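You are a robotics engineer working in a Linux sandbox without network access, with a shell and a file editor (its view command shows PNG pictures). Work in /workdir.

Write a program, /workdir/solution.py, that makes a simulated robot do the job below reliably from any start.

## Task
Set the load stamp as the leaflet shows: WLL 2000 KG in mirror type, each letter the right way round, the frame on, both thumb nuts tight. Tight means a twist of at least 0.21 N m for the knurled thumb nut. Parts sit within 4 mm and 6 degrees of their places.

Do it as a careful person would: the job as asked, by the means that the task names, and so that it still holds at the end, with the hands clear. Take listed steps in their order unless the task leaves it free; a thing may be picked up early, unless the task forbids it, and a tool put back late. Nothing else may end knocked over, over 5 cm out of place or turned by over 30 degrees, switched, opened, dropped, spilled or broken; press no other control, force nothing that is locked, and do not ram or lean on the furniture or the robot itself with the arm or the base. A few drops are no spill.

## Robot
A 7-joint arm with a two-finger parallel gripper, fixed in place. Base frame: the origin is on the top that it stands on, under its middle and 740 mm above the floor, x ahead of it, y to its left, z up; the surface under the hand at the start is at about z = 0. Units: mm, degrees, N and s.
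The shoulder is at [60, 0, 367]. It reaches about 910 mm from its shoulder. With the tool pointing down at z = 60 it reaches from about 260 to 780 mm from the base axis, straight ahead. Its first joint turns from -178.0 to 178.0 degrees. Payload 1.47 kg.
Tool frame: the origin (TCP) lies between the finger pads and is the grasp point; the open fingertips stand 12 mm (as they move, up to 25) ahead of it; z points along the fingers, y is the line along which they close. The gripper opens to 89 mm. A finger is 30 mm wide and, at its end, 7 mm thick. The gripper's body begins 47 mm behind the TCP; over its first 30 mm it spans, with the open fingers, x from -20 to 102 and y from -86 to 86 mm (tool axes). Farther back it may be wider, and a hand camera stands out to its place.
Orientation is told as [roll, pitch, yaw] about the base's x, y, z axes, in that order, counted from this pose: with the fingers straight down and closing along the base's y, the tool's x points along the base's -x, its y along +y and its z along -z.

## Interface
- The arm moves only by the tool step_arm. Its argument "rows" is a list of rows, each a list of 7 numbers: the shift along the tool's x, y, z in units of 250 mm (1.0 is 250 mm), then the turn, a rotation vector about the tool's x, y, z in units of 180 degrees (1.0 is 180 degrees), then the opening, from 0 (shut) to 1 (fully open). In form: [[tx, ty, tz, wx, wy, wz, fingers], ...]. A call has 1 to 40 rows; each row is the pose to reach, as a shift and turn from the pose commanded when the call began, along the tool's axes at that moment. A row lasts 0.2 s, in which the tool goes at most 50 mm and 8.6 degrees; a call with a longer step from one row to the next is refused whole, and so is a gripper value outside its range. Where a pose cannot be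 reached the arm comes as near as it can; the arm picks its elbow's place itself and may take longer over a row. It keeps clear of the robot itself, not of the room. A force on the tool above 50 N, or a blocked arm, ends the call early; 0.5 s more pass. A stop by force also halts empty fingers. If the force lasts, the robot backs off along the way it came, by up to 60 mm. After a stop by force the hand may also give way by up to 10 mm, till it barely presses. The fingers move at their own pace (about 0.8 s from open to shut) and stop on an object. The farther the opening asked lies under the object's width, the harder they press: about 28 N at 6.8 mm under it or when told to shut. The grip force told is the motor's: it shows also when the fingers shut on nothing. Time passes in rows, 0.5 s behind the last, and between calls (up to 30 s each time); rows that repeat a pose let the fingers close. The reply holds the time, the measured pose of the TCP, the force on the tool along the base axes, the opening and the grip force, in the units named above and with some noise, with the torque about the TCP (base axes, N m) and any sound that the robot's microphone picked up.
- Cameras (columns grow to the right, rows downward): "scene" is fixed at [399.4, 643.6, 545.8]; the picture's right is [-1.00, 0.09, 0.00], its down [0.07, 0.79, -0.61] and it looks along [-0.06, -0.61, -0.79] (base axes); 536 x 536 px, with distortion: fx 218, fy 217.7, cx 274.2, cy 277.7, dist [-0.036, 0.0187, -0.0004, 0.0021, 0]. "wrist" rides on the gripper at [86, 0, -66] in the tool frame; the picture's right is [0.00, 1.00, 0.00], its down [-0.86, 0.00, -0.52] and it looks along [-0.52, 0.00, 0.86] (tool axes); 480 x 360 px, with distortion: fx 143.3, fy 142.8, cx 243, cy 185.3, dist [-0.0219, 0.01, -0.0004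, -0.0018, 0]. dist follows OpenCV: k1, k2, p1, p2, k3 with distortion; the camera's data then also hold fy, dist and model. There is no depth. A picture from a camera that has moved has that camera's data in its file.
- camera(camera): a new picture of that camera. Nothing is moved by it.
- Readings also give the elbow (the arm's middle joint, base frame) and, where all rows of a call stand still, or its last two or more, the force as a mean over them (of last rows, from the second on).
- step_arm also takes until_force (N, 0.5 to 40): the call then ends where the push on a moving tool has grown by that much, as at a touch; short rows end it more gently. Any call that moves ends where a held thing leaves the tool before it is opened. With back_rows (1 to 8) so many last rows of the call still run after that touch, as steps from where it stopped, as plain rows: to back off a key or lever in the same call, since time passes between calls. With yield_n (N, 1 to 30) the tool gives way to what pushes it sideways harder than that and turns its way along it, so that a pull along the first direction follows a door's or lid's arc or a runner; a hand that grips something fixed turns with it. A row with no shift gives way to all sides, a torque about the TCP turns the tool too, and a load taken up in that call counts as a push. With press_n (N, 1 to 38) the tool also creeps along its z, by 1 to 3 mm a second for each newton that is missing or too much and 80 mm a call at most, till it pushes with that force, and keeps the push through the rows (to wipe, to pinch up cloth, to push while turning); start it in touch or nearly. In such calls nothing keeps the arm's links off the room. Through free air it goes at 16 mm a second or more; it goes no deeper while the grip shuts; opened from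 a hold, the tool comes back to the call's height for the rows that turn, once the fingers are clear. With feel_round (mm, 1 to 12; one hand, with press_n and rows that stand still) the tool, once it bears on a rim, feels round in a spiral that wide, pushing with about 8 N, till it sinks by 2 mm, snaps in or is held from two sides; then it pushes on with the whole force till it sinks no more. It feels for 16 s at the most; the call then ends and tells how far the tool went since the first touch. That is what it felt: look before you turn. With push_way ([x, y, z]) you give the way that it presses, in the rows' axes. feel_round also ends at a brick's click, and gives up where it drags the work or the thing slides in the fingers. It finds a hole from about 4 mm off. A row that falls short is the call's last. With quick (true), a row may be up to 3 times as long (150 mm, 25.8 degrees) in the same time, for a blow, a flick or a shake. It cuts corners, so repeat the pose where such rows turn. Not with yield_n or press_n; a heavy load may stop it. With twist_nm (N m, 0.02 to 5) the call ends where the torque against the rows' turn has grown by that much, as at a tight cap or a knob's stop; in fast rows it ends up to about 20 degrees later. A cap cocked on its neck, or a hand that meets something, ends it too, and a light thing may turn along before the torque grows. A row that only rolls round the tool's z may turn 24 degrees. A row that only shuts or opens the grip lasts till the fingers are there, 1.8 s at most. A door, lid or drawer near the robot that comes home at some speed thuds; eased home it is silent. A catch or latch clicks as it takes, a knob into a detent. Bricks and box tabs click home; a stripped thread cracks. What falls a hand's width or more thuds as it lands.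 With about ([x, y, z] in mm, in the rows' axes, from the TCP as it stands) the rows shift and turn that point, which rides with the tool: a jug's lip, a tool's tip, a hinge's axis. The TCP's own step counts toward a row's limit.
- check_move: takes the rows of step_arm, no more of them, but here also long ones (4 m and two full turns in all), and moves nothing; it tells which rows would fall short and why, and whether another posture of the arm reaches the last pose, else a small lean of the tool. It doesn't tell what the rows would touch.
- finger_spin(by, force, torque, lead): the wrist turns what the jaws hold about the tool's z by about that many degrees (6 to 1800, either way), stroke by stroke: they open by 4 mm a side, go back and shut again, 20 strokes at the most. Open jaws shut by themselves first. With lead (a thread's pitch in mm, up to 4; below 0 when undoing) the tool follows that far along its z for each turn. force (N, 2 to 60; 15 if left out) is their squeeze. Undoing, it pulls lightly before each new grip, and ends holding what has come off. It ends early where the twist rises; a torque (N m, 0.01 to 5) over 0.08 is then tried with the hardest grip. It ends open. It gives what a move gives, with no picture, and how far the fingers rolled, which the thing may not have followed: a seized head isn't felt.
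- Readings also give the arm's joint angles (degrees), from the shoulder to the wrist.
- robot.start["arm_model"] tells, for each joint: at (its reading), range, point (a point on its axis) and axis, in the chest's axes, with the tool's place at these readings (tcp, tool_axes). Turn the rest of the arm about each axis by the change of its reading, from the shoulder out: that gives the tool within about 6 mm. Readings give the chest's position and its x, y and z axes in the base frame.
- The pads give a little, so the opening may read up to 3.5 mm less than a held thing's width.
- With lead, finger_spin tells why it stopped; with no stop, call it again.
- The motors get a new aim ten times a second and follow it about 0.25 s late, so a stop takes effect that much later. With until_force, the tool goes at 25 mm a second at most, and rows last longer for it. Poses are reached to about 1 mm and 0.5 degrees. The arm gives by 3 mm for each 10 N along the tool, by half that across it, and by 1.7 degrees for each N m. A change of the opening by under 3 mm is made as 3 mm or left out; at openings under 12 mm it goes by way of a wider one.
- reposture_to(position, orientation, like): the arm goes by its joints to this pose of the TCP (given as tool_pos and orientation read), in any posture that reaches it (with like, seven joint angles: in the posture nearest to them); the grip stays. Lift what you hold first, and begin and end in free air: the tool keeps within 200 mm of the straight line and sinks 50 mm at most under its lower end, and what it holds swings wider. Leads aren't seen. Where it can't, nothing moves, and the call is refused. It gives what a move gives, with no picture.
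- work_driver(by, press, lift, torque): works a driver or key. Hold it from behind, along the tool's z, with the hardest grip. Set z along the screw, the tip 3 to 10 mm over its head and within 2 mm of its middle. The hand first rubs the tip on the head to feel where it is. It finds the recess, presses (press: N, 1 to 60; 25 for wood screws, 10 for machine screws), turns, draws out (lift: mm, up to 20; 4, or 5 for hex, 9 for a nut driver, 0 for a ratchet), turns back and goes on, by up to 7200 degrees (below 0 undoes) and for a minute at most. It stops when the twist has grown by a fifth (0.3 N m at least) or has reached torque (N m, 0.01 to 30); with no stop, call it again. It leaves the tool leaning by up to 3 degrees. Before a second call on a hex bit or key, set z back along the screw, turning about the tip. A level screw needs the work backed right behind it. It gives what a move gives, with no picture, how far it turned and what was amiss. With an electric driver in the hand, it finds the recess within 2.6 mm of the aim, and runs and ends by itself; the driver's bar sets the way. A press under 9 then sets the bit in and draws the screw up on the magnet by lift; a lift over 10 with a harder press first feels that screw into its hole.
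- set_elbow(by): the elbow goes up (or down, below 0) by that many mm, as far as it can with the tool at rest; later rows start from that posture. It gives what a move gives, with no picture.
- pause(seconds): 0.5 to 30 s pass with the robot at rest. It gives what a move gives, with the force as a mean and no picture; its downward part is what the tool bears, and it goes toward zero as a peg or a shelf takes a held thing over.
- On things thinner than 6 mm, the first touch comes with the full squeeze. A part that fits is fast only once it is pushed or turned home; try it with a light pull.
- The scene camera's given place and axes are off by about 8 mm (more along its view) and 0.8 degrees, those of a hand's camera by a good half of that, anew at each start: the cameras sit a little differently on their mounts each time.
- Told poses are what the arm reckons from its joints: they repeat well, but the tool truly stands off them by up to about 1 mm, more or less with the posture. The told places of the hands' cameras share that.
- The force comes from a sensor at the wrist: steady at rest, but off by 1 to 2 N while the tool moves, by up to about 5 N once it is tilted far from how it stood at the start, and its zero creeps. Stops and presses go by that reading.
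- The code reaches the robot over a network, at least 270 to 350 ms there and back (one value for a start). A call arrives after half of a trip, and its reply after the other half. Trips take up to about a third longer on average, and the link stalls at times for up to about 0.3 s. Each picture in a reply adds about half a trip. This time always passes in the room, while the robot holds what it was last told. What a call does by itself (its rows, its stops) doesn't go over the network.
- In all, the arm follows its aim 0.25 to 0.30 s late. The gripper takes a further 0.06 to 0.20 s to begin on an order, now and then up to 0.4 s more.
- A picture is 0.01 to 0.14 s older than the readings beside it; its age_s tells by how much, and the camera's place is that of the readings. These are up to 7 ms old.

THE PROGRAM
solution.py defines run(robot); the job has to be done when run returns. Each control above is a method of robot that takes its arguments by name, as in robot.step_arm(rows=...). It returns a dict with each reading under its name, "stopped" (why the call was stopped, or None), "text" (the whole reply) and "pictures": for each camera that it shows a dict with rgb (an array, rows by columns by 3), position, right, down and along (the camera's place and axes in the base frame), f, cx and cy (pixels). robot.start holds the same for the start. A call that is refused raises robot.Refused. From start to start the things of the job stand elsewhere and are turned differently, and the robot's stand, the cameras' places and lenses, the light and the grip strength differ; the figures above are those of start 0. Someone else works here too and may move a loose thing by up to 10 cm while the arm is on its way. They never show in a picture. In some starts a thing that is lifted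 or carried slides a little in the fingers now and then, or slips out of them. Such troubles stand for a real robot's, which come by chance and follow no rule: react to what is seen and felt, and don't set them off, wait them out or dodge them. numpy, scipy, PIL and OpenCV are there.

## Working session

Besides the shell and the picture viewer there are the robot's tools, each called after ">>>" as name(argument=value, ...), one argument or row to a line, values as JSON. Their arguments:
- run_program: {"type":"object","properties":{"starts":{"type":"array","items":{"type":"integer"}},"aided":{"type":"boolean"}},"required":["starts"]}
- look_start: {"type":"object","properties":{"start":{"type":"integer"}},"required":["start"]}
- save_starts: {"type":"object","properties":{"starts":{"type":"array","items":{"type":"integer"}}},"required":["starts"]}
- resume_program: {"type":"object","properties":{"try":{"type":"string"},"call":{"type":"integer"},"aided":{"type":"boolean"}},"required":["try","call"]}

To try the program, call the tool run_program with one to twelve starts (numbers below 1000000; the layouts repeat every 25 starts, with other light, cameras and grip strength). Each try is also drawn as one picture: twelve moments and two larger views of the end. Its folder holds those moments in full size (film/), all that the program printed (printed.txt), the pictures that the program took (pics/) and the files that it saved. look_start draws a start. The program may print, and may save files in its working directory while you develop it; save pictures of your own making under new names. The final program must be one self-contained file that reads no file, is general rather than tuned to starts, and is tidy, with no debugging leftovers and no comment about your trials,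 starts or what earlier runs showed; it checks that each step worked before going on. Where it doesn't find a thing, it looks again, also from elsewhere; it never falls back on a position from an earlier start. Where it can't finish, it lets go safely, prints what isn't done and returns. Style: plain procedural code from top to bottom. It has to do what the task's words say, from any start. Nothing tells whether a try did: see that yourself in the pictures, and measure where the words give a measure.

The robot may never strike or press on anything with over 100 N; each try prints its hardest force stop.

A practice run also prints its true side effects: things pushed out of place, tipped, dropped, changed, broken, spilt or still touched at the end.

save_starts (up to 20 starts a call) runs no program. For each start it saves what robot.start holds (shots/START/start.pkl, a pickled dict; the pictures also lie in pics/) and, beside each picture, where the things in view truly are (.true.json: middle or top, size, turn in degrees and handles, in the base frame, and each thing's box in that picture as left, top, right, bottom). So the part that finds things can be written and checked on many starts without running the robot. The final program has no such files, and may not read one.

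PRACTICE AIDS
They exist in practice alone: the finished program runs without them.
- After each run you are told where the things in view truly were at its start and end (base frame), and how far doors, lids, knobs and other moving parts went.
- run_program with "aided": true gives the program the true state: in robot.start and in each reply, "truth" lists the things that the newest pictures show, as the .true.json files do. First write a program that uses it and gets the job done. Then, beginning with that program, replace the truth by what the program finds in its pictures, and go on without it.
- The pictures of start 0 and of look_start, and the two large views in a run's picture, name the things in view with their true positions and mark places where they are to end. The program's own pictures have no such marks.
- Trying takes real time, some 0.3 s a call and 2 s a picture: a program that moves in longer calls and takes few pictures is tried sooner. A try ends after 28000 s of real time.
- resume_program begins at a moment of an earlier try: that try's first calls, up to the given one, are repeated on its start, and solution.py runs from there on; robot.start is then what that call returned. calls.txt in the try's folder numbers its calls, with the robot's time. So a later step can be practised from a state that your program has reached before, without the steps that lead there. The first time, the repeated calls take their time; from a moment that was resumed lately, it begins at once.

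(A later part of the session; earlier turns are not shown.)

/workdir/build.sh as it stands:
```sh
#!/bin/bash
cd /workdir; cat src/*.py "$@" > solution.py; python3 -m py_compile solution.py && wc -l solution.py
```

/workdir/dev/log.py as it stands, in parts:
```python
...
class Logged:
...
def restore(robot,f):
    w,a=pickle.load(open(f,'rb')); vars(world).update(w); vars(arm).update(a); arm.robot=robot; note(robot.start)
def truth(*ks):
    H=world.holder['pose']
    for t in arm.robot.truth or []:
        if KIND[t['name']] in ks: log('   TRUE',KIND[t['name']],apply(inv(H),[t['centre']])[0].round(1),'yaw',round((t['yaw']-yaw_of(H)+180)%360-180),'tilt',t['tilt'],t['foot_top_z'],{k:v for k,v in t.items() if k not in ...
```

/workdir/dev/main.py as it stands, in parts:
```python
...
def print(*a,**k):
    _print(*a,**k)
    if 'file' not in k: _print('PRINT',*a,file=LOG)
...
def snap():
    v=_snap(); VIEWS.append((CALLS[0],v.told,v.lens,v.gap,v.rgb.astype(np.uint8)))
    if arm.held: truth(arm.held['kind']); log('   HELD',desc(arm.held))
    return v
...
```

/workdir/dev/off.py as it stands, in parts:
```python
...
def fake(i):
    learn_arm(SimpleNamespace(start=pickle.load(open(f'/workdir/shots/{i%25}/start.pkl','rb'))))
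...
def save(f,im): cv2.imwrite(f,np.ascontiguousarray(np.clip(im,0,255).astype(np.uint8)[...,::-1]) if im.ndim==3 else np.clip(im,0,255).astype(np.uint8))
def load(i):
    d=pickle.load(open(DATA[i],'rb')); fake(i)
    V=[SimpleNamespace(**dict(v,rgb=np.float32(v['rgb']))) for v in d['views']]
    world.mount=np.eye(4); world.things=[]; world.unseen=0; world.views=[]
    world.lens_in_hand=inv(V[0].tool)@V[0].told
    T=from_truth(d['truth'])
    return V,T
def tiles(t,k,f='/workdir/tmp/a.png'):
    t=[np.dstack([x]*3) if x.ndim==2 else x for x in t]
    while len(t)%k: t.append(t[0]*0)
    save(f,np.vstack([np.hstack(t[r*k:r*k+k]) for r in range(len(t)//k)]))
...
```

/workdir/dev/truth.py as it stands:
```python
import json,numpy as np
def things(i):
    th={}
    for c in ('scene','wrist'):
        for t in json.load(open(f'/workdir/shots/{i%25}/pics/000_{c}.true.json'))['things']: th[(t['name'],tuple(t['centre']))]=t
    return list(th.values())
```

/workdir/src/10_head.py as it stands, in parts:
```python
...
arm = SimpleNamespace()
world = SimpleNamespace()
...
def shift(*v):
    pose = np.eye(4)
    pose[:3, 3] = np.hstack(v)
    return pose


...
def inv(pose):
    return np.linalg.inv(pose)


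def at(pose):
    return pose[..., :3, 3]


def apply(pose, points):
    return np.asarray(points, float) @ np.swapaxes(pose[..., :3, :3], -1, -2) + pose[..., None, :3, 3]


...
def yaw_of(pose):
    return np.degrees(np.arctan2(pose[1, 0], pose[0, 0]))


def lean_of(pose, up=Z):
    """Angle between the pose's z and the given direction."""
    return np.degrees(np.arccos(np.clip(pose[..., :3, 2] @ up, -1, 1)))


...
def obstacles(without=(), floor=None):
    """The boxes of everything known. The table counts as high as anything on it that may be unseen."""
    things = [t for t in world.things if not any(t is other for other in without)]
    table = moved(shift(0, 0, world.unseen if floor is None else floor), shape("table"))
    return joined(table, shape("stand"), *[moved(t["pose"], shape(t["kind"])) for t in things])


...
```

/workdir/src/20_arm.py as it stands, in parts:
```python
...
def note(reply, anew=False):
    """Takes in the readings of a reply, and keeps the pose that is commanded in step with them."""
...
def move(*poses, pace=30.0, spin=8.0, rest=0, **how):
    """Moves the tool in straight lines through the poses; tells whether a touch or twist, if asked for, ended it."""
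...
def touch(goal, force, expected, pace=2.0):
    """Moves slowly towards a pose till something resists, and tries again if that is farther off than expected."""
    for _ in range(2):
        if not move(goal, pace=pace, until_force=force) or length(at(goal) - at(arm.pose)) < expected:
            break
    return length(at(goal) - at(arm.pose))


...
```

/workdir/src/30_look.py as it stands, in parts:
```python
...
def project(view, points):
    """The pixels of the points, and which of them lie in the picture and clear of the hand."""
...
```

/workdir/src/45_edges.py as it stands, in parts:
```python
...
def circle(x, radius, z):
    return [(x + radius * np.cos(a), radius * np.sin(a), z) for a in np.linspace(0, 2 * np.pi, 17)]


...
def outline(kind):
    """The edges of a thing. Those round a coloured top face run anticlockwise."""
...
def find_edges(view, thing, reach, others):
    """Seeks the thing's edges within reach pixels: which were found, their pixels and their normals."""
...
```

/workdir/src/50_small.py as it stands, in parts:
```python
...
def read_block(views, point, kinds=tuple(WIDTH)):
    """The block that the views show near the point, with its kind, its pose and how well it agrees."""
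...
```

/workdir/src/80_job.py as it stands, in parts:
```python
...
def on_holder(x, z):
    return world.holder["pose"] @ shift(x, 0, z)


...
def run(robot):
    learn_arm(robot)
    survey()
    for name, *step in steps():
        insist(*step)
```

```bash
cd /workdir; sed -n '/STEP block 4/,/PRINT/p' runs/016_start12/log.txt | cut -c1-220 | tail -32; echo; sed -n '/STEP block 9/,$p' runs/016_start8/log.txt | cut -c1-220 | head -90
```

```text
STEP block 4 (blank)
  ## setting_grasp blank uvz[-302.3  -48.9    9. ] yaw-96 lean0 s74 -> cost1.8 side0.0 0.2s
288 t542 move<grip<pick_up 3  uvz [  8.4   0.1 109.6] rpy [-0.2  0.1 -0.1] F [-0.4 -0.   0.1] T [ 0.03 -0.05  0.  ] op 36.9 | 
289 t546 travel<pick_up<set_block reposture_to  uvz [-302.5  -48.3  120.6] rpy [  0.1  -0.  -96.3] F [-0.4 -0.2  0.4] T [ 0.04 -0.05  0.01] op 36.9 | 
290 snap<snap<is_there camera {'camera': 'wrist'}
  ## agreement 76.0 [0 0]
  ## is_there blank uvz[-302.3  -48.9    9. ] yaw-96 lean0 s74 True 0.0s
291 t549 move<pick_up<set_block 2 {'until_force': 8} uvz [-302.3  -49.    75.3] rpy [  0.1   0.  -96.2] F [-0.5  0.   0.3] T [-0.   -0.07  0.01] op 36.9 | 
292 t552 move<touch<g 6 {'until_force': 6} uvz [-302.7  -49.5   45.2] rpy [  0.1   0.  -96.2] F [-0.1  0.1  0.5] T [-0.01 -0.01  0.01] op 36.9 | 
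  ## touch 0.8 0.0s
293 t554 move<grip<pick_up 3  uvz [-302.7  -49.6   45.3] rpy [  0.1   0.  -96.2] F [-0.3  0.   0.3] T [-0.01 -0.03  0.01] op 22.0 | 
294 t556 move<pick_up<set_block 3  uvz [-301.4  -49.6  104.5] rpy [ -0.1   0.  -96.2] F [-0.3 -0.3 -0.2] T [ 0.07 -0.04  0.01] op 22.0 | 
295 t559 travel<set_block<insist reposture_to  uvz [  8.8  -0.5 115.6] rpy [-0.1  0.1 -0.2] F [-0.5  0.2 -0.5] T [-0.03 -0.06  0.01] op 22.0 | 
296 snap<snap<set_block camera {'camera': 'wrist'}
   TRUE blank [ 8.5  0.  90. ] yaw 0 tilt 0 [79.0, 102.0] {}
   HELD blank uvz[ 8.7 -0.5 79.4] yaw-0 lean0 s74
  ## fit_edges 76 1v [338.32 301.88   0.  ] -96.24 0.0s
297 t563 move<lower_onto<set_block 2 {'until_force': 6} uvz [ 9.9  0.6 71.8] rpy [-0.1  0.1  0.2] F [-0.5 -0.1 -0.3] T [ 0.02 -0.07  0.01] op 22.0 | 
298 t565 move<touch<g 13 {'until_force': 3} uvz [ 9.6  0.9 58.5] rpy [-0.2  0.1  0.2] F [-0.5 -0.5 -0.5] T [ 0.   -0.04  0.  ] op 22.0 | stopped in row 9: the force on the tool changed by as much as was asked; the comman
  ## touch 13.3 0.0s
  ## height_over 7.3 0.0s
  ## height_over 7.3 0.0s
299 t583 move<sink_into_pocket<set_block 11 {'press_n': 8, 'feel_round': 3} uvz [ 9.4 -0.9 51.1] rpy [-0.  -0.1  0.9] F [-0.2 -0.2  7.1] T [ 0.06 -0.09 -0.02] op 22.0 | the tool went since the first touch: [-0.9, -0.5, -
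  ## height_over -0.1 0.0s
  ## height_over -0.1 0.0s
300 t585 move<grip<release 3  uvz [ 9.5 -0.9 51.1] rpy [-0.  -0.1  0.9] F [-0.5 -0.   0.3] T [ 0.04 -0.1   0.01] op 33.8 | 
301 t587 move<push_home<set_block 2 {'until_force': 6} uvz [-3.4 -2.1 47.3] rpy [-0.5  0.1 -0.1] F [-1.1  0.3  2.6] T [ 0.09 -0.1   0.02] op 33.8 | stopped in row 2: the force on the tool changed by as much as was asked;
302 t589 move<grip<push_home 3  uvz [-2.9 -1.1 48.3] rpy [-0.2  0.1 -0.2] F [-0.4  2.7  3.8] T [ 0.19 -0.18  0.  ] op 22.0 | 
303 t592 move<touch<g 7 {'until_force': 4} uvz [ 9.6 -0.9 48.3] rpy [ 0.  -0.2  0. ] F [-1.3  0.7  0.8] T [ 0.06 -0.05  0.01] op 22.0 | 
  ## touch 1.8 0.0s
304 t593 move<push_home<set_block 3  uvz [ -2.7  -1.2 108.7] rpy [ 0.  -0.2  0. ] F [-0.6 -0.1 -0.3] T [ 0.02 -0.07  0.  ] op 22.0 | 
PRINT Trying again: the blank does not close up to the line.

STEP block 9 (KG)
  ## setting_grasp KG uvz[190.9  46.5   9. ] yaw114 lean0 s296 -> cost2.1 side0.0 0.1s
413 t772 move<grip<pick_up 3  uvz [-78.9   0.5 109.2] rpy [ 0.   0.  -0.3] F [-0.2  0.2 -0.4] T [-0.01 -0.04 -0.01] op 37.5 | 
414 t774 travel<pick_up<set_block reposture_to  uvz [191.1  46.8 119.7] rpy [ -0.1  -0.1 -66.5] F [-0.3 -0.  -0.2] T [-0.01 -0.02  0.  ] op 37.5 | 
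415 snap<snap<is_there camera {'camera': 'wrist'}
  ## agreement 233.0 [0 0]
  ## is_there KG uvz[190.9  46.5   9. ] yaw114 lean0 s296 True 0.0s
416 t778 move<pick_up<set_block 2 {'until_force': 8} uvz [191.2  45.5  75.7] rpy [  0.3   0.1 -66.4] F [ 0.   0.  -0.6] T [0.01 0.01 0.  ] op 37.5 | 
417 t780 move<touch<g 6 {'until_force': 6} uvz [190.4  46.3  45.2] rpy [  0.2   0.1 -66.4] F [-0.1  0.4 -0.2] T [-0.04 -0.   -0.01] op 37.5 | 
  ## touch 0.6 0.0s
418 t782 move<grip<pick_up 3  uvz [190.4  46.1  45.3] rpy [  0.3   0.1 -66.4] F [-0.1  0.2 -0.2] T [-0.05 -0.06 -0.01] op 21.9 | 
419 t783 move<pick_up<set_block 3  uvz [190.7  45.8 105.8] rpy [  0.2   0.1 -66.4] F [-0.1  0.2 -2.4] T [-0.04 -0.   -0.01] op 21.9 | 
420 t787 travel<set_block<insist reposture_to  uvz [-99.9   0.  123.5] rpy [  -0.1   -0.1 -180. ] F [-0.4  0.3 -2.6] T [-0.05 -0.05  0.01] op 21.9 | 
421 snap<snap<set_block camera {'camera': 'wrist'}
   TRUE KG [-99.9  -0.3 100. ] yaw 0 tilt 0 [85.0, 116.0] {}
   HELD KG uvz[-100.     0.1   87.3] yaw0 lean0 s296
  ## fit_edges 72 1v [437.38 -30.6    0.  ] -136.08 0.0s
422 t790 move<lower_onto<set_block 2 {'until_force': 6} uvz [-99.5  -0.4  78.2] rpy [  -0.1   -0.1 -179.9] F [-0.4 -0.  -2.3] T [-0.01 -0.07  0.  ] op 21.9 | 
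423 t793 move<touch<g 13 {'until_force': 3} uvz [-100.2   -0.2   61.4] rpy [  -0.1   -0.1 -179.9] F [-0.1  0.2 -2.4] T [-0.03 -0.    0.  ] op 21.9 | stopped in row 11: the force on the tool changed by as much as was aske
  ## touch 8.9 0.0s
  ## height_over 2.9 0.0s
424 t795 move<grip<release 3  uvz [-100.2   -0.2   61.5] rpy [  -0.1   -0.1 -179.9] F [ 0.1  0.1 -1. ] T [-0.06 -0.    0.  ] op 33.6 | 
425 t796 move<close_line<set_block 1  uvz [-104.2   -0.2   57.6] rpy [   0.1    0.4 -179.9] F [-0.1  0.4 -0.7] T [-0.07 -0.02  0.  ] op 33.6 | 
426 t798 move<grip<close_line 3  uvz [-104.1    0.    58.7] rpy [   0.1    0.4 -179.9] F [ 0.1  0.2 -0.2] T [-0.04  0.01  0.01] op 21.9 | 
427 t799 move<close_line<set_block 1  uvz [-103.9   -0.3   58.8] rpy [   0.1    0.4 -179.9] F [-0.1 -0.1 -2.4] T [0. 0. 0.] op 21.9 | 
428 t803 move<touch<g 18 {'until_force': 2.5} uvz [-74.3  -0.   60.8] rpy [   0.1    0.3 -179.9] F [-0.6  0.1 -0.5] T [-0.05  0.01  0.01] op 21.9 | stopped in row 18: the force on the tool changed by as much as was asked
  ## touch 5.4 0.0s
429 t805 move<touch<g 7 {'until_force': 5} uvz [-74.4   0.2  60.8] rpy [   0.     0.3 -179.9] F [-0.4  0.6 -0.5] T [-0.02  0.01  0.  ] op 21.9 | stopped in row 3: the force on the tool changed by as much as was asked; th
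430 t806 move<touch<g 7 {'until_force': 5} uvz [-74.4   0.2  60.8] rpy [   0.     0.3 -179.9] F [ 0.1  0.2 -0.3] T [-0.01  0.04  0.  ] op 21.9 | stopped in row 3: the force on the tool changed by as much as was asked; th
  ## touch 12.3 0.0s
  ## height_over 9.6 0.0s
431 t824 move<sink_into_pocket<close_line 11 {'press_n': 8, 'feel_round': 2} uvz [-74.5   0.5  60.7] rpy [   0.3    0.1 -179.5] F [-0.2 -2.6  7.5] T [-0.09  0.03 -0.14] op 21.9 | the tool went since the first touch: [-0.
  ## height_over 9.5 0.0s
432 t841 move<sink_into_pocket<close_line 11 {'press_n': 8, 'feel_round': 2} uvz [-74.6   0.6  60.6] rpy [  0.4   0.1 179.4] F [-0.3 -3.6  7.6] T [-0.11  0.06  0.05] op 21.9 | the tool went since the first touch: [0.2, 0
  ## height_over 9.4 0.0s
PRINT Trying again: the KG does not go into the pocket.
433 t842 move<grip<let_go 3  uvz [-74.6   0.6  60.6] rpy [  0.4   0.  179.3] F [ 2.7 -6.  10.4] T [-0.11  0.06  0.04] op 21.9 | 
434 t844 move<let_go<insist 6  uvz [-74.    1.2 117.2] rpy [  0.4   0.2 179.1] F [ 0.1  0.2 -2.2] T [-0.04  0.02  0.  ] op 21.9 | 
435 t846 travel<put_down<let_go reposture_to  uvz [-191.  -169.9   95.8] rpy [   0.    -0.2 -103.9] F [-0.1  0.3 -2.4] T [-0.06 -0.    0.01] op 21.9 | 
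436 t849 move<lower_onto<put_down 2 {'until_force': 6} uvz [-191.2 -169.5   56.3] rpy [   0.1    0.3 -104.1] F [ 0.2  0.1 -2.4] T [-0.03  0.04  0.  ] op 21.9 | 
437 t851 move<touch<g 13 {'until_force': 3} uvz [-191.8 -169.7   45.7] rpy [   0.1    0.3 -104.1] F [-0.2  0.3 -2.4] T [-0.06 -0.03  0.01] op 21.9 | stopped in row 8: the force on the tool changed by as much as was asked
438 t852 move<touch<g 8 {'until_force': 3} uvz [-192.  -169.6   45.8] rpy [   0.1    0.3 -104.1] F [-0.1  0.2 -2.4] T [-0.05  0.01  0.01] op 21.9 | stopped in row 2: the force on the tool changed by as much as was asked;
  ## touch 15.6 0.0s
  ## height_over 9.6 0.0s
439 t854 move<grip<release 3  uvz [-192.1 -169.6   45.8] rpy [   0.1    0.3 -104.1] F [-0.1  0.2 -1.1] T [-0.06  0.02  0.  ] op 33.6 | 
440 t856 move<put_down<let_go 3  uvz [-191.3 -169.4  120.6] rpy [   0.1    0.3 -104.1] F [-0.   0.3 -0.3] T [-0.04 -0.01  0.  ] op 33.6 | 
441 t857 move<let_go<insist 1  uvz [-191.3 -169.4  120.6] rpy [   0.1    0.3 -104.1] F [-0.   0.3 -0.5] T [-0.06 -0.    0.  ] op 33.6 | 
442 t859 move<grip<search 3  uvz [-191.3 -169.4  120.5] rpy [   0.1    0.3 -104.1] F [-0.1  0.3 -0.5] T [-0.01 -0.    0.  ] op 88.8 | 
443 t861 travel<look<look_down reposture_to  uvz [-112.5 -246.8  163.1] rpy [  -0.1   -0.1 -104. ] F [-0.1  0.2 -0.6] T [-0.06 -0.    0.01] op 88.8 | 
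444 snap<snap<look camera {'camera': 'wrist'}
445 t864 travel<look<look_down reposture_to  uvz [-213.  -151.   162.6] rpy [  -0.1   -0.1 -104. ] F [-0.1 -0.1 -0.3] T [0.01 0.01 0.01] op 88.8 | 
446 snap<snap<look camera {'camera': 'wrist'}
447 t866 travel<look<look_down reposture_to  uvz [-265.5 -251.3  162.5] rpy [  0.1  -0.1 -74. ] F [-0.2 -0.5 -0.6] T [ 0.04 -0.02  0.  ] op 88.8 | 
448 snap<snap<look camera {'camera': 'wrist'}
449 t869 travel<look<look_down reposture_to  uvz [-164.9 -346.   162.9] rpy [  0.1   0.  -74.1] F [ 0.1  0.1 -0.4] T [-0.04  0.02 -0.01] op 88.8 | 
450 snap<snap<look camera {'camera': 'wrist'}
451 t874 travel<look<look_round reposture_to  uvz [-131.1 -185.5   90.3] rpy [ -8.8 -18.   17.3] F [-0.   0.3 -1. ] T [-0.07 -0.07 -0.03] op 88.8 | 
452 snap<snap<look camera {'camera': 'wrist'}
453 t875 travel<look<look_round reposture_to  uvz [-130.9 -185.9  130.8] rpy [ -8.8 -18.   17.3] F [ 0.1  0.3 -0.9] T [-0.06 -0.04 -0.02] op 88.8 | 
454 t878 travel<look<look_round reposture_to  uvz [-212.2 -115.2  129.5] rpy [  9.8 -17.6 134.7] F [ 0.2 -0.2  0.4] T [0.01 0.01 0.  ] op 88.8 | 
455 t880 travel<look<look_round reposture_to  uvz [-212.1 -114.9   89.5] rpy [ 10.1 -17.5 134.5] F [ 0.1 -0.4  0. ] T [0.04 0.01 0.  ] op 88.8 | 
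456 snap<snap<look camera {'camera': 'wrist'}
457 t882 travel<look<look_round reposture_to  uvz [-212.2 -114.9  130.1] rpy [ 10.1 -17.6 134.5] F [0.  0.  0.5] T [-0.01 -0.02 -0.01] op 88.8 | 
458 t886 travel<look<look_round reposture_to  uvz [-126.  -172.9  131. ] rpy [  8.  -18.4 -45.3] F [ 0.1  0.2 -0.9] T [-0.06 -0.04 -0.01] op 88.8 | 
459 t887 travel<look<look_round reposture_to  uvz [-125.8 -173.    90.7] rpy [  8.  -18.5 -45.3] F [ 0.2 -0.1 -0.8] T [-0.02 -0.02  0.  ] op 88.8 | 
460 snap<snap<look camera {'camera': 'wrist'}
  ## inspect block [-190. -164.   14.] -> KG uvz[-191.3 -166.1    0. ] yaw76 lean0 s331 3.1s
461 t892 travel<look<look_round reposture_to  uvz [-54.6 -89.8  92.4] rpy [ -5.6 -19.3 -12.9] F [-0.4  0.1 -0.7] T [-0.03 -0.09  0.  ] op 88.8 | 
462 snap<snap<look camera {'camera': 'wrist'}
463 t894 travel<look<look_round reposture_to  uvz [-55.2 -90.5 133.7] rpy [ -5.6 -19.3 -12.9] F [-0.   0.3 -0.6] T [-0.06 -0.02 -0.02] op 88.8 | 
464 t897 travel<look<look_round reposture_to  uvz [-91.2  25.1 127.2] rpy [ 12.9 -15.6 104.4] F [-0.1  0.9  0.7] T [-0.12 -0.02  0.04] op 88.8 | 
465 t898 travel<look<look_round reposture_to  uvz [-91.1  24.3  87. ] rpy [ 12.8 -15.6 104.5] F [-0.1  0.4  0.1] T [-0.06 -0.01  0.03] op 88.8 | 
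466 snap<snap<look camera {'camera': 'wrist'}
467 t900 travel<look<look_round reposture_to  uvz [-91.4  24.2 128. ] rpy [ 12.8 -15.8 104.4] F [-0.1 -0.1  0. ] T [-0.01  0.01  0.  ] op 88.8 | 
468 t904 travel<look<look_round reposture_to  uvz [-18.8 -47.4 133.2] rpy [  0.8 -20.1 -44.2] F [-0.3 -0.4 -0.5] T [ 0.02 -0.05  0.02] op 88.8 | 
469 t905 travel<look<look_round reposture_to  uvz [-18.9 -47.4  93.3] rpy [  0.8 -20.1 -44.1] F [-0.1 -0.  -0.6] T [-0.03 -0.04  0.  ] op 88.8 | 
470 snap<snap<look camera {'camera': 'wrist'}
  ## inspect block [-100.  -35.   14.] -> None 8.2s
  ## setting_grasp KG uvz[-191.3 -166.1    0. ] yaw76 lean0 s331 -> cost1.8 side0.0 0.1s
471 t915 move<grip<pick_up 3  uvz [-18.9 -47.5  93.5] rpy [  0.8 -20.1 -44. ] F [ 0.  -0.1 -0.6] T [-0.01 -0.04  0.  ] op 37.5 | 
472 t916 travel<pick_up<set_block reposture_to  uvz [-18.4 -48.5 134.2] rpy [  0.8 -20.  -44. ] F [ 0.1 -0.4 -0.4] T [0.01 0.   0.  ] op 37.5 | 
473 t919 travel<pick_up<set_block reposture_to  uvz [-191.5 -166.1  151.1] rpy [-0.1  0.  76.1] F [-0.1  0.4 -0.5] T [-0.05 -0.01 -0.01] op 37.5 | 
474 t920 travel<pick_up<set_block reposture_to  uvz [-191.5 -166.4  111.3] rpy [-0.1  0.  76.2] F [-0.1  0.4 -0.6] T [-0.08 -0.02  0.  ] op 37.5 | 
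475 snap<snap<is_there camera {'camera': 'wrist'}
  ## agreement 259.0 [0 0]
  ## is_there KG uvz[-191.3 -166.1    0. ] yaw76 lean0 s331 True 0.0s
476 t923 move<pick_up<set_block 2 {'until_force': 8} uvz [-190.9 -165.6   65.9] rpy [-0.1  0.  76.2] F [-0.1  0.5 -0.3] T [-0.08 -0.    0.01] op 37.5 | 
477 t925 move<touch<g 7 {'until_force': 6} uvz [-191.4 -165.7   36.1] rpy [-0.1 -0.1 76.2] F [-0.4  0.1  0. ] T [-0.02 -0.05  0.  ] op 37.5 | 
  ## touch 0.4 0.0s
478 t927 move<grip<pick_up 3  uvz [-191.5 -165.7   36.2] rpy [ 0.  -0.1 76.2] F [-0.3  0.1 -0.2] T [-0.06 -0.    0.  ] op 21.9 | 
```

```bash
cd /workdir; cat > tmp/vw.py <<'E'
import sys,pickle,numpy as np,cv2
# usage: vw.py run call1 call2 ... (nearest views at/after these calls)
V=pickle.load(open(f'/workdir/runs/{sys.argv[1]}/views.pkl','rb'))
t=[]
for c in map(int,sys.argv[2:]):
    v=min(V,key=lambda v:abs(v[0]-c)); im=cv2.resize(v[4][:260],None,fx=1.4,fy=1.4,interpolation=cv2.INTER_CUBIC)[...,::-1].copy()
    cv2.putText(im,str(v[0]),(4,16),0,0.6,(0,255,255),1); t.append(im)
while len(t)%2: t.append(t[0]*0)
cv2.imwrite('/workdir/tmp/a.png',np.vstack([np.hstack(t[i:i+2]) for i in range(0,len(t),2)]))
E
python3 tmp/vw.py 016_start0 247 259 265 268; tail -30 runs/016_start0/printed.txt | cut -c1-200; grep -n "^43[12] " runs/016_start8/log.txt | sed 's/.*|//' ; grep "^299 " runs/016_start12/log.txt | sed 's/.*|//'
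```

```text
Trying again: the W does not close up to the line.
Trying again: the arm refuses a posture (it found no way there; nothing moved).
Trying again: the fingers cannot get at the W.
Trying again: the fingers cannot get at the W.
Trying again: the fingers cannot get at the W.
Trying again: the fingers cannot get at the W.
Trying again: the fingers cannot get at the W.
Trying again: the fingers cannot get at the W.
Traceback (most recent call last):
  File "solution.py", line 1604, in run
    checkpoint(k); log('STEP',name); insist(*step)
                                     ~~~~~~^^^^^^^
  File "solution.py", line 1510, in insist
    raise reason
  File "solution.py", line 1505, in insist
    return step(*arguments)
  File "solution.py", line 1334, in set_block
    block, grasp = block_at_hand(LINE[n], on_holder(*landing))
                   ~~~~~~~~~~~~~^^^^^^^^^^^^^^^^^^^^^^^^^^^^^^
  File "solution.py", line 1287, in block_at_hand
    raise Trouble(f"the fingers cannot get at the {kind}")
<run_path>.Trouble: the fingers cannot get at the W

 the tool went since the first touch: [-0.2, -0.3, -0.1]
 the tool went since the first touch: [0.2, 0.1, -0.1]
 the tool went since the first touch: [-0.9, -0.5, -0.1]
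```

View /workdir/tmp/a.png

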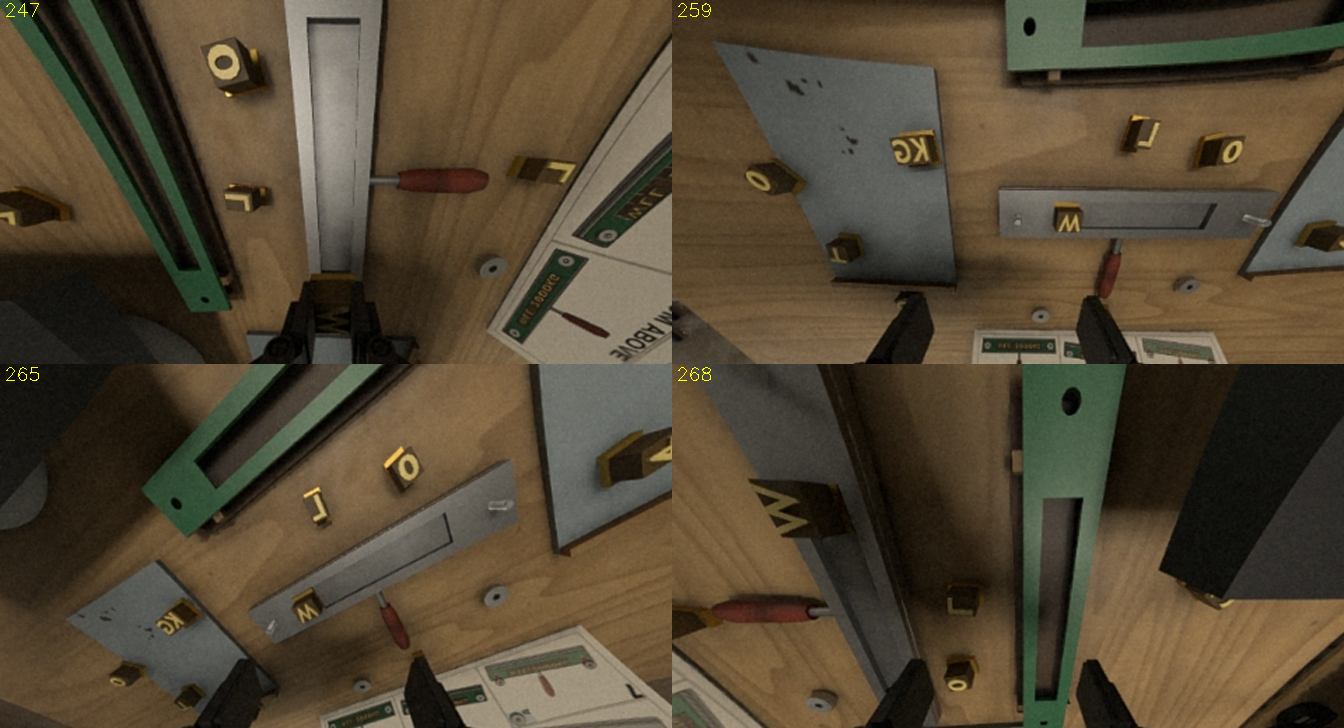

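```bash
cd /workdir; cat >> dev/off.py <<'E'
def state(run,k):
    fake(int(run.split('start')[1]))
    w,a=pickle.load(open(f'/workdir/runs/{run}/state_{k}.pkl','rb')); vars(world).update(w); vars(arm).update(a); arm.reply={'opening':arm.opening}
    return {c:SimpleNamespace(told=t,lens=l,gap=g,rgb=np.float32(r)) for c,t,l,g,r in pickle.load(open(f'/workdir/runs/{run}/views.pkl','rb'))}
def rel(P): p=inv(world.holder['pose'])@P; return f"uvz{at(p).round(1)} yaw{yaw_of(p):.0f} lean{lean_of(p):.0f}"
def desc(t): return t and f"{t['kind']} {rel(t['pose'])} s{t.get('score',0):.0f}"
E
cat > tmp/q1.py <<'E'
exec(open('/workdir/dev/off.py').read())
V=state('016_start0',0)
for t in world.things: print(desc(t))
world.things=[t for t in world.things if t['kind']!='W']
print(desc(read_block([V[259],V[263],V[265]],at(on_holder(70,27)),('W',))))
E
python3 tmp/q1.py; grep "inspect" runs/016_start0/log.txt | head -20; tail -5 runs/016_start0/calls.txt | cut -c1-200
```

```text
holder uvz[-0.  0.  0.] yaw-0 lean0 s0
frame uvz[  -6.1 -148.4   21. ] yaw-178 lean0 s0
leaflet uvz[ -7.1 299.8   0. ] yaw-2 lean0 s0
board uvz[-267.6  -33.9    0. ] yaw6 lean0 s0
board uvz[292.9  -9.7   0. ] yaw-3 lean0 s0
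rest uvz[  -6.1 -148.4    0. ] yaw-178 lean0 s0
0 uvz[371.6 -37.3   9. ] yaw39 lean0 s212
T uvz[335.6  42.4   9. ] yaw-9 lean0 s181
0 uvz[287.2 128.9   0. ] yaw109 lean0 s180
W uvz[315.8 -14.2   9. ] yaw47 lean0 s259
KG uvz[224.  -63.7   9. ] yaw-176 lean0 s307
L uvz[ 14.2 -77.9   0. ] yaw173 lean0 s163
0 uvz[-67.9 -64.5   0. ] yaw-170 lean0 s193
2 uvz[  25.1 -270.1    0. ] yaw146 lean0 s167
blank uvz[-232.2  -87.1    9. ] yaw-43 lean0 s100
4 uvz[-233.3   24.4    9. ] yaw12 lean0 s171
nut uvz[-123.9  108.5    0. ] yaw90 lean0 s149
L uvz[ -9.5 167.1   0. ] yaw172 lean0 s136
nut uvz[ 88.5 168.7   0. ] yaw90 lean0 s148
W uvz[76.1 -0.1 15. ] yaw1 lean0 s191
  ## inspect block [372. -34.  14.] -> 0 uvz[371.6 -37.3   9. ] yaw39 lean0 s212 5.3s
  ## inspect block [335.  45.  14.] -> T uvz[335.6  42.4   9. ] yaw-9 lean0 s181 3.0s
  ## inspect block [292. 129.  14.] -> 0 uvz[287.2 128.9   0. ] yaw109 lean0 s180 3.6s
  ## inspect block [318. -15.  14.] -> W uvz[315.8 -14.2   9. ] yaw47 lean0 s259 2.8s
  ## inspect block [232. -67.  14.] -> KG uvz[224.  -63.7   9. ] yaw-176 lean0 s307 3.8s
  ## inspect block [ 79. -40.  14.] -> None 9.5s
  ## inspect block [ 125. -180.   14.] -> None 9.9s
  ## inspect block [ 14. -76.  14.] -> L uvz[ 14.2 -77.9   0. ] yaw173 lean0 s163 3.1s
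  ## inspect block [  82. -182.   14.] -> None 9.7s
  ## inspect block [-67. -63.  14.] -> 0 uvz[-67.9 -64.5   0. ] yaw-170 lean0 s193 3.0s
  ## inspect block [  26. -267.   14.] -> 2 uvz[  25.1 -270.1    0. ] yaw146 lean0 s167 3.0s
  ## inspect block [-230.  -86.   14.] -> blank uvz[-232.2  -87.1    9. ] yaw-43 lean0 s100 3.0s
  ## inspect block [-229.   24.   14.] -> 4 uvz[-233.3   24.4    9. ] yaw12 lean0 s171 3.2s
  ## inspect nut [-124.  108.   14.] -> nut uvz[-123.9  108.5    0. ] yaw90 lean0 s149 0.5s
  ## inspect block [-10. 168.  14.] -> L uvz[ -9.5 167.1   0. ] yaw172 lean0 s136 3.0s
  ## inspect nut [ 89. 168.  14.] -> nut uvz[ 88.5 168.7   0. ] yaw90 lean0 s148 0.4s
  ## inspect block [  78. -185.   14.] -> KG uvz[  85.8 -197.6   37. ] yaw1 lean101 s55 10.1s
285 577.3 s step_arm
286 580.9 s step_arm
287 584.6 s step_arm
288 587.9 s step_arm
289 591.3 s step_arm
```

```bash
cd /workdir; for s in 3 8 12; do grep -A1 "move<grip<push_home" runs/016_start$s/log.txt | grep touch | sed 's/{.*}//; s/the force on.*//' | cut -c1-150; done; grep "^253\|^254" runs/016_start0/log.txt | sed 's/.*|//'; ls runs/016_start0/film; sed -n 250,256p runs/016_start0/calls.txt
```

```text
273 t520 move<touch<g 15  uvz [48.8  0.4 50.8] rpy [ 0.   0.3 -0.2] F [-1.6 -0.1  0.3] T [-0.05 -0.05 -0.01] op 0.0 | stopped in row 15: 
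295 t563 move<touch<g 16  uvz [32.6  0.1 49.8] rpy [ 0.3  0.3 -0.1] F [-2.  -0.2  0.4] T [ 0.   -0.07 -0.02] op 0.0 | stopped in row 16: 
345 t662 move<touch<g 15  uvz [16.8 -0.1 49.9] rpy [   0.    -0.3 -179.6] F [-1.5  0.   0.1] T [-0.03 -0.02 -0.02] op 0.0 | stopped in row 15: 
234 t424 move<touch<g 15  uvz [48.1 -0.6 50.4] rpy [-0.   0.1 -0. ] F [-1.2  0.5  0.1] T [-0.06 -0.05 -0.01] op 0.0 | stopped in row 15: 
254 t466 move<touch<g 15  uvz [32.2  0.1 50.2] rpy [0.1 0.3 0. ] F [-1.3  0.1 -0.4] T [-0.03 -0.08  0.  ] op 0.0 | stopped in row 15: 
274 t504 move<touch<g 15  uvz [15.3 -0.3 49.7] rpy [ 0.3 -0.2 -0. ] F [-1.5 -0.1 -0.2] T [-0.06 -0.02  0.  ] op 0.0 | stopped in row 15: 
321 t596 move<touch<g 16  uvz [ 4.2 -0.3 50.1] rpy [0.4 0.2 0.3] F [-1.1 -0.  -0.4] T [-0.01 -0.04 -0.02] op 0.0 | stopped in row 16: 
341 t636 move<touch<g 15  uvz [-13.4  -0.3  50.5] rpy [-0.1  0.3  0.1] F [-1.6  0.3 -0.3] T [-0.05 -0.06  0.  ] op 0.0 | stopped in row 15: 
361 t675 move<touch<g 16  uvz [-32.3  -0.2  50.2] rpy [0.  0.  0.2] F [-1.3  0.1 -0.6] T [ 0.   -0.03  0.01] op 0.0 | stopped in row 16: 
385 t722 move<touch<g 16  uvz [-50.8  -0.3  50.2] rpy [0.2 0.1 0.2] F [-1.4  0.4 -0.5] T [-0.05 -0.04  0.  ] op 0.0 | stopped in row 16: 
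407 t764 move<touch<g 15  uvz [-70.   -0.5  50.5] rpy [ 0.1  0.2 -0.2] F [-0.8  0.5 -0.5] T [-0.04  0.01  0.  ] op 0.0 | stopped in row 15: 
214 t393 move<touch<g 16  uvz [47.5 -0.4 50.4] rpy [   0.    -0.4 -179.8] F [-1.4  0.1  0.1] T [-0.01 -0.04 -0.01] op 0.0 | stopped in row 16: 
234 t435 move<touch<g 15  uvz [32.5  0.  49.7] rpy [  -0.3   -0.2 -179.8] F [-1.5 -0.3  0.3] T [ 0.03 -0.08  0.  ] op 0.0 | stopped in row 15: 
282 t534 move<touch<g 16  uvz [16.2 -0.4 50.1] rpy [ 0.1 -0.1 -0.1] F [-1.6 -0.5  0.1] T [ 0.03 -0.05  0.  ] op 0.0 | stopped in row 16: 
303 t592 move<touch<g 7  uvz [ 9.6 -0.9 48.3] rpy [ 0.  -0.2  0. ] F [-1.3  0.7  0.8] T [ 0.06 -0.05  0.01] op 22.0 | 
 stopped in row 11: the force on the tool changed by as much as was asked; the commanded pose now lies on the row's line, as far along as the tool got
 stopped in row 3: the force on the tool changed by as much as was asked; the commanded pose now lies on the row's line, as far along as the tool got
00_0s.png
01_25s.png
02_51s.png
03_82s.png
04_104s.png
05_138s.png
06_174s.png
07_221s.png
08_294s.png
09_400s.png
10_500s.png
11_591s.png
250 493.0 s step_arm
251 495.4 s step_arm
252 497.5 s step_arm
253 500.5 s step_arm
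254 501.9 s step_arm
255 503.6 s step_arm
256 504.6 s step_arm
```

```bash
cd /workdir; python3 -c "
import cv2
a=cv2.imread('runs/016_start0/film/10_500s.png'); print(a.shape)
b=cv2.imread('runs/016_start0/film/11_591s.png')
import numpy as np
cv2.imwrite('tmp/a.png',np.hstack([cv2.resize(x[200:400,190:390],None,fx=3.2,fy=3.2,interpolation=cv2.INTER_CUBIC) for x in (a,b)]))"
```

```text
(400, 640, 3)
```

View /workdir/tmp/a.png

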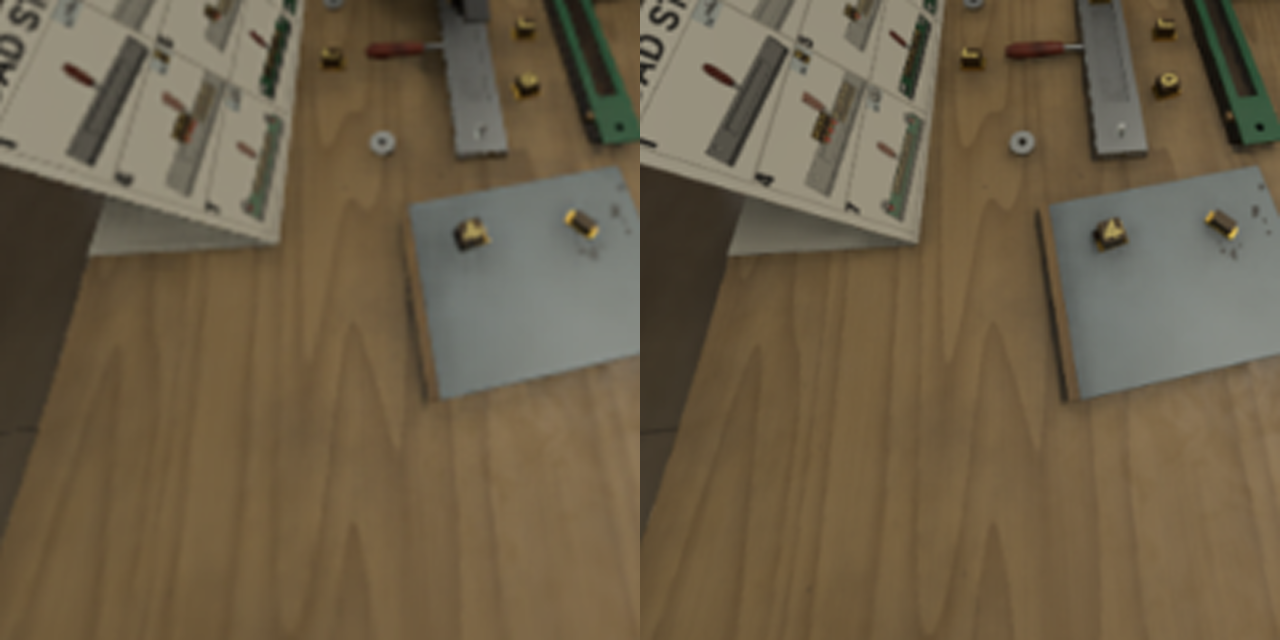

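```bash
cd /workdir; cat > dev/e3.py <<'E'
def run(robot):
    robot=Logged(robot); restore(robot,'/workdir/runs/016_start0/state_0.pkl'); note(robot.start,True); arm.opening=0
    snap(); truth('W','holder')
    H=world.holder['pose']
    for k in range(3):
        touch(H@shift(12,0,0)@inv(H)@arm.aim,4,1); snap(); truth('W','holder')
    move(H@shift(-6,0,0)@inv(H)@arm.aim); snap(); truth('W','holder')
    pickle.dump(VIEWS,open('views.pkl','wb'))
E
./build.sh dev/log.py dev/main.py dev/e3.py
```

```text
1616 solution.py
```

>>> resume_program(
  try="016_start0",
  call=253,
  aided=true,
)

```text
start 0: the program ran to its end; ended at 513 s after 12 calls; force stops 0; side effects: none; picture: runs/017_start0/film.png
truly, at the start (base frame, mm): letter w block middle [308.0, -47.0, 24.0], turned -43.0 degrees; letter l block middle [246.0, 255.0, 15.0], turned 84.0 degrees; letter l block middle [491.0, 278.0, 15.0], turned 84.0 degrees; blank block middle [237.0, 501.0, 20.0], turned -133.0 degrees; figure two block middle [53.0, 245.0, 15.0], turned 55.0 degrees; zero block middle [451.0, -19.0, 15.0], turned -161.0 degrees; zero block middle [259.0, 337.0, 15.0], turned 101.0 degrees; zero block middle [285.0, -102.0, 24.0], turned -51.0 degrees; kilogram block middle [259.0, 45.0, 24.0], turned 95.0 degrees; clamp frame middle [175.0, 276.0, 24.0], turned -88.0 degrees; knurled thumb nut middle [432.0, 393.0, 7.0], turned -65.0 degrees; knurled thumb nut middle [492.0, 180.0, 7.0], turned 51.0 degrees; figure four block middle [349.0, 502.0, 24.0], turned -78.0 degrees; type holder middle [373.0, 269.0, 22.0], turned -90.0 degrees; frame rest middle [175.0, 276.0, 11.0], turned -88.0 degrees; type board middle [290.0, 537.0, 11.0], turned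 -84.0 degrees
truly, at the end (base frame, mm): letter l block middle [246.0, 255.0, 15.0], turned 84.0 degrees; letter l block middle [491.0, 278.0, 15.0], turned 84.0 degrees; blank block middle [237.0, 501.0, 20.0], turned -133.0 degrees; figure two block middle [53.0, 245.0, 15.0], turned 55.0 degrees; zero block middle [451.0, -19.0, 15.0], turned -161.0 degrees; zero block middle [259.0, 337.0, 15.0], turned 101.0 degrees; clamp frame middle [175.0, 276.0, 24.0], turned -88.0 degrees; knurled thumb nut middle [432.0, 393.0, 7.0], turned -65.0 degrees; knurled thumb nut middle [492.0, 180.0, 7.0], turned 51.0 degrees; type holder middle [373.0, 269.0, 22.0], turned -90.0 degrees; frame rest middle [175.0, 276.0, 11.0], turned -88.0 degrees; type board middle [312.0, -24.0, 11.0], turned -93.0 degrees; figure four block middle [349.0, 502.0, 24.0], turned -78.0 degrees; letter t block middle [365.0, -67.0, 24.0], turned -99.0 degrees; leaflet middle [632.0, 279.0, 133.0], turned -91.0 degrees; type board middle [290.0, 537.0, 11.0], turned -84.0 degrees
```

```bash
cd /workdir; cut -c1-200 runs/017_start0/log.txt; python3 tmp/vw.py 017_start0 1 12
```

```text
1 snap<snap<run camera {'camera': 'wrist'}
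   TRUE W [75.9  0.6 30. ] yaw 0 tilt 0 [15.0, 46.0] {}
   TRUE holder [-0.4 49.2 22. ] yaw 0 tilt 0 [0.0, 44.0] {}
2 t502 move<touch<g 6 {'until_force': 4} uvz [48.1  0.2 49.4] rpy [ 0.   0.1 -0.3] F [-1.4 -0.3 -0.5] T [-0.06  0.01  0.01] op 0.0 | stopped in row 3: the force on the tool changed by as much as was a
3 t504 move<touch<g 7 {'until_force': 4} uvz [48.2  0.4 50. ] rpy [ 0.1  0.3 -0.3] F [-1.4 -0.4 -0.3] T [-0.04  0.01  0.02] op 0.0 | stopped in row 4: the force on the tool changed by as much as was a
  ## touch 12.1 0.0s
4 snap<snap<run camera {'camera': 'wrist'}
   TRUE W [75.9  0.6 30. ] yaw 0 tilt 0 [15.0, 46.0] {}
   TRUE holder [-0.4 49.2 22. ] yaw 0 tilt 0 [0.0, 44.0] {}
5 t506 move<touch<g 6 {'until_force': 4} uvz [48.3  0.3 50.5] rpy [ 0.2  0.5 -0.1] F [-0.9 -0.  -0.1] T [-0.09  0.01  0.01] op 0.0 | stopped in row 3: the force on the tool changed by as much as was a
6 t507 move<touch<g 6 {'until_force': 4} uvz [48.2  0.4 49.9] rpy [ 0.2  0.5 -0.1] F [-1.2 -0.   0.2] T [-0.07 -0.01  0.01] op 0.0 | stopped in row 3: the force on the tool changed by as much as was a
  ## touch 12.0 0.0s
7 snap<snap<run camera {'camera': 'wrist'}
   TRUE W [75.9  0.6 30. ] yaw 0 tilt 0 [15.0, 46.0] {}
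   TRUE holder [-0.4 49.2 22. ] yaw 0 tilt 0 [0.0, 44.0] {}
8 t509 move<touch<g 6 {'until_force': 4} uvz [48.3  0.4 50.4] rpy [ 0.2  0.5 -0.1] F [-1.3 -0.3  0.1] T [-0.04 -0.03  0.01] op 0.0 | stopped in row 3: the force on the tool changed by as much as was a
9 t511 move<touch<g 6 {'until_force': 4} uvz [48.3  0.5 49.9] rpy [ 0.2  0.5 -0.1] F [-1.2 -0.1 -0.1] T [-0.06 -0.    0.01] op 0.0 | stopped in row 3: the force on the tool changed by as much as was a
  ## touch 11.9 0.0s
10 snap<snap<run camera {'camera': 'wrist'}
   TRUE W [75.9 -0.4 30. ] yaw 0 tilt 0 [15.0, 46.0] {}
   TRUE holder [-0.4 49.2 22. ] yaw 0 tilt 0 [0.0, 44.0] {}
11 t512 move<run<<module> 1  uvz [42.7 -0.1 49.6] rpy [ 0.2  0.5 -0.1] F [-0.1  0.4  0.2] T [-0.09 -0.02  0.01] op 0.0 | 
12 snap<snap<run camera {'camera': 'wrist'}
   TRUE W [75.9 -0.4 30. ] yaw 0 tilt 0 [15.0, 46.0] {}
   TRUE holder [-0.4 49.2 22. ] yaw 0 tilt 0 [0.0, 44.0] {}
```

View /workdir/tmp/a.png

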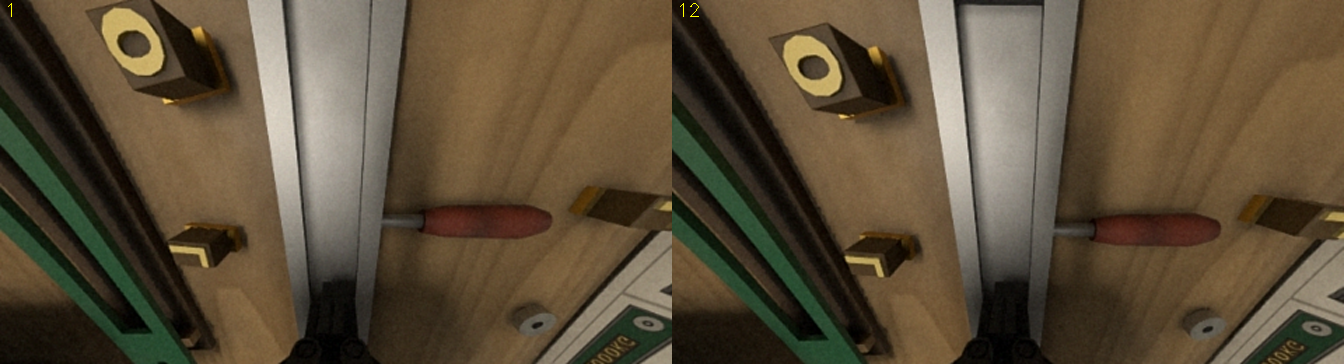

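```bash
cd /workdir; for s in 0 3 8 12; do echo; grep "fit_edges.*\[.*\] -\?[0-9.]* " runs/016_start$s/log.txt | grep -v uvz | cut -c15-70; done; cat > tmp/q1.py <<'E'
exec(open('/workdir/dev/off.py').read())
V=state('016_start0',0); v=V[247]
im=cv2.resize(v.rgb,None,fx=2.5,fy=2.5,interpolation=cv2.INTER_CUBIC)
for reach,col in((4,(255,0,0)),(2,(0,255,0))):
    w,p,n=find_edges(v,world.holder,reach,obstacles([world.holder],0))
    for q in p: cv2.circle(im,tuple(np.int32((q+.5)*2.5)),2,col,-1)
px,seen=project(v,apply(world.holder['pose'],outline('holder')[0]))
for q in px[seen]: cv2.circle(im,tuple(np.int32((q+.5)*2.5)),1,(0,0,255),-1)
save('tmp/a.png',im[:650,300:900]); print(at(world.holder['pose']))
E
python3 tmp/q1.py
```

```text
 1150 6v [323.82 268.84   0.  ] -90.32 0.5s
 1908 16v [323.8  268.88   0.  ] -90.27 0.4s
 75 1v [324.07 259.93   0.  ] -90.31 0.0s

 773 6v [198.88 355.66   0.  ] -91.43 0.6s
 1677 17v [198.91 356.1    0.  ] -91.97 0.7s
 69 1v [199.12 356.1    0.  ] -92.03 0.0s
 70 1v [199.06 356.1    0.  ] -92.01 0.0s
 73 1v [198.72 356.05   0.  ] -91.92 0.0s

 734 5v [437.78 -30.57   0.  ] -136.60 0.7s
 1896 17v [437.32 -30.9    0.  ] -136.08 0.7s
 70 1v [437.11 -30.65   0.  ] -136.16 0.0s
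 70 1v [437.15 -30.7    0.  ] -136.15 0.0s
 76 1v [436.57 -31.12   0.  ] -136.17 0.0s
 75 1v [437.3  -30.79   0.  ] -136.12 0.0s
 81 1v [436.86 -30.63   0.  ] -136.12 0.0s
 73 1v [437.12 -30.76   0.  ] -136.08 0.0s
 65 1v [437.25 -30.48   0.  ] -136.07 0.0s
 59 1v [437.23 -30.44   0.  ] -136.14 0.0s
 72 1v [437.38 -30.6    0.  ] -136.08 0.0s
 34 1v [438.67 -29.83   0.  ] -135.88 0.0s
 192 2v [437.17 -30.7    0.  ] -136.11 0.0s
 170 2v [437.49 -30.65   0.  ] -136.12 0.1s
 169 2v [437.24 -30.65   0.  ] -136.12 0.0s
 168 2v [437.39 -30.56   0.  ] -136.09 0.0s
 170 2v [437.42 -30.57   0.  ] -136.13 0.0s
 169 2v [437.24 -30.79   0.  ] -136.12 0.0s
 169 2v [437.25 -30.74   0.  ] -136.12 0.0s
 172 2v [437.34 -30.64   0.  ] -136.14 0.0s

 1030 6v [337.96 300.48   0.  ] -96.02 0.6s
 1770 16v [337.84 300.46   0.  ] -96.15 0.6s
 48 1v [337.04 299.65   0.  ] -96.03 0.0s
 67 1v [337.13 300.76   0.  ] -96.10 0.0s
 77 1v [337.91 300.45   0.  ] -96.24 0.0s
 76 1v [338.32 301.88   0.  ] -96.24 0.0s
[323.8  268.88   0.  ]
```

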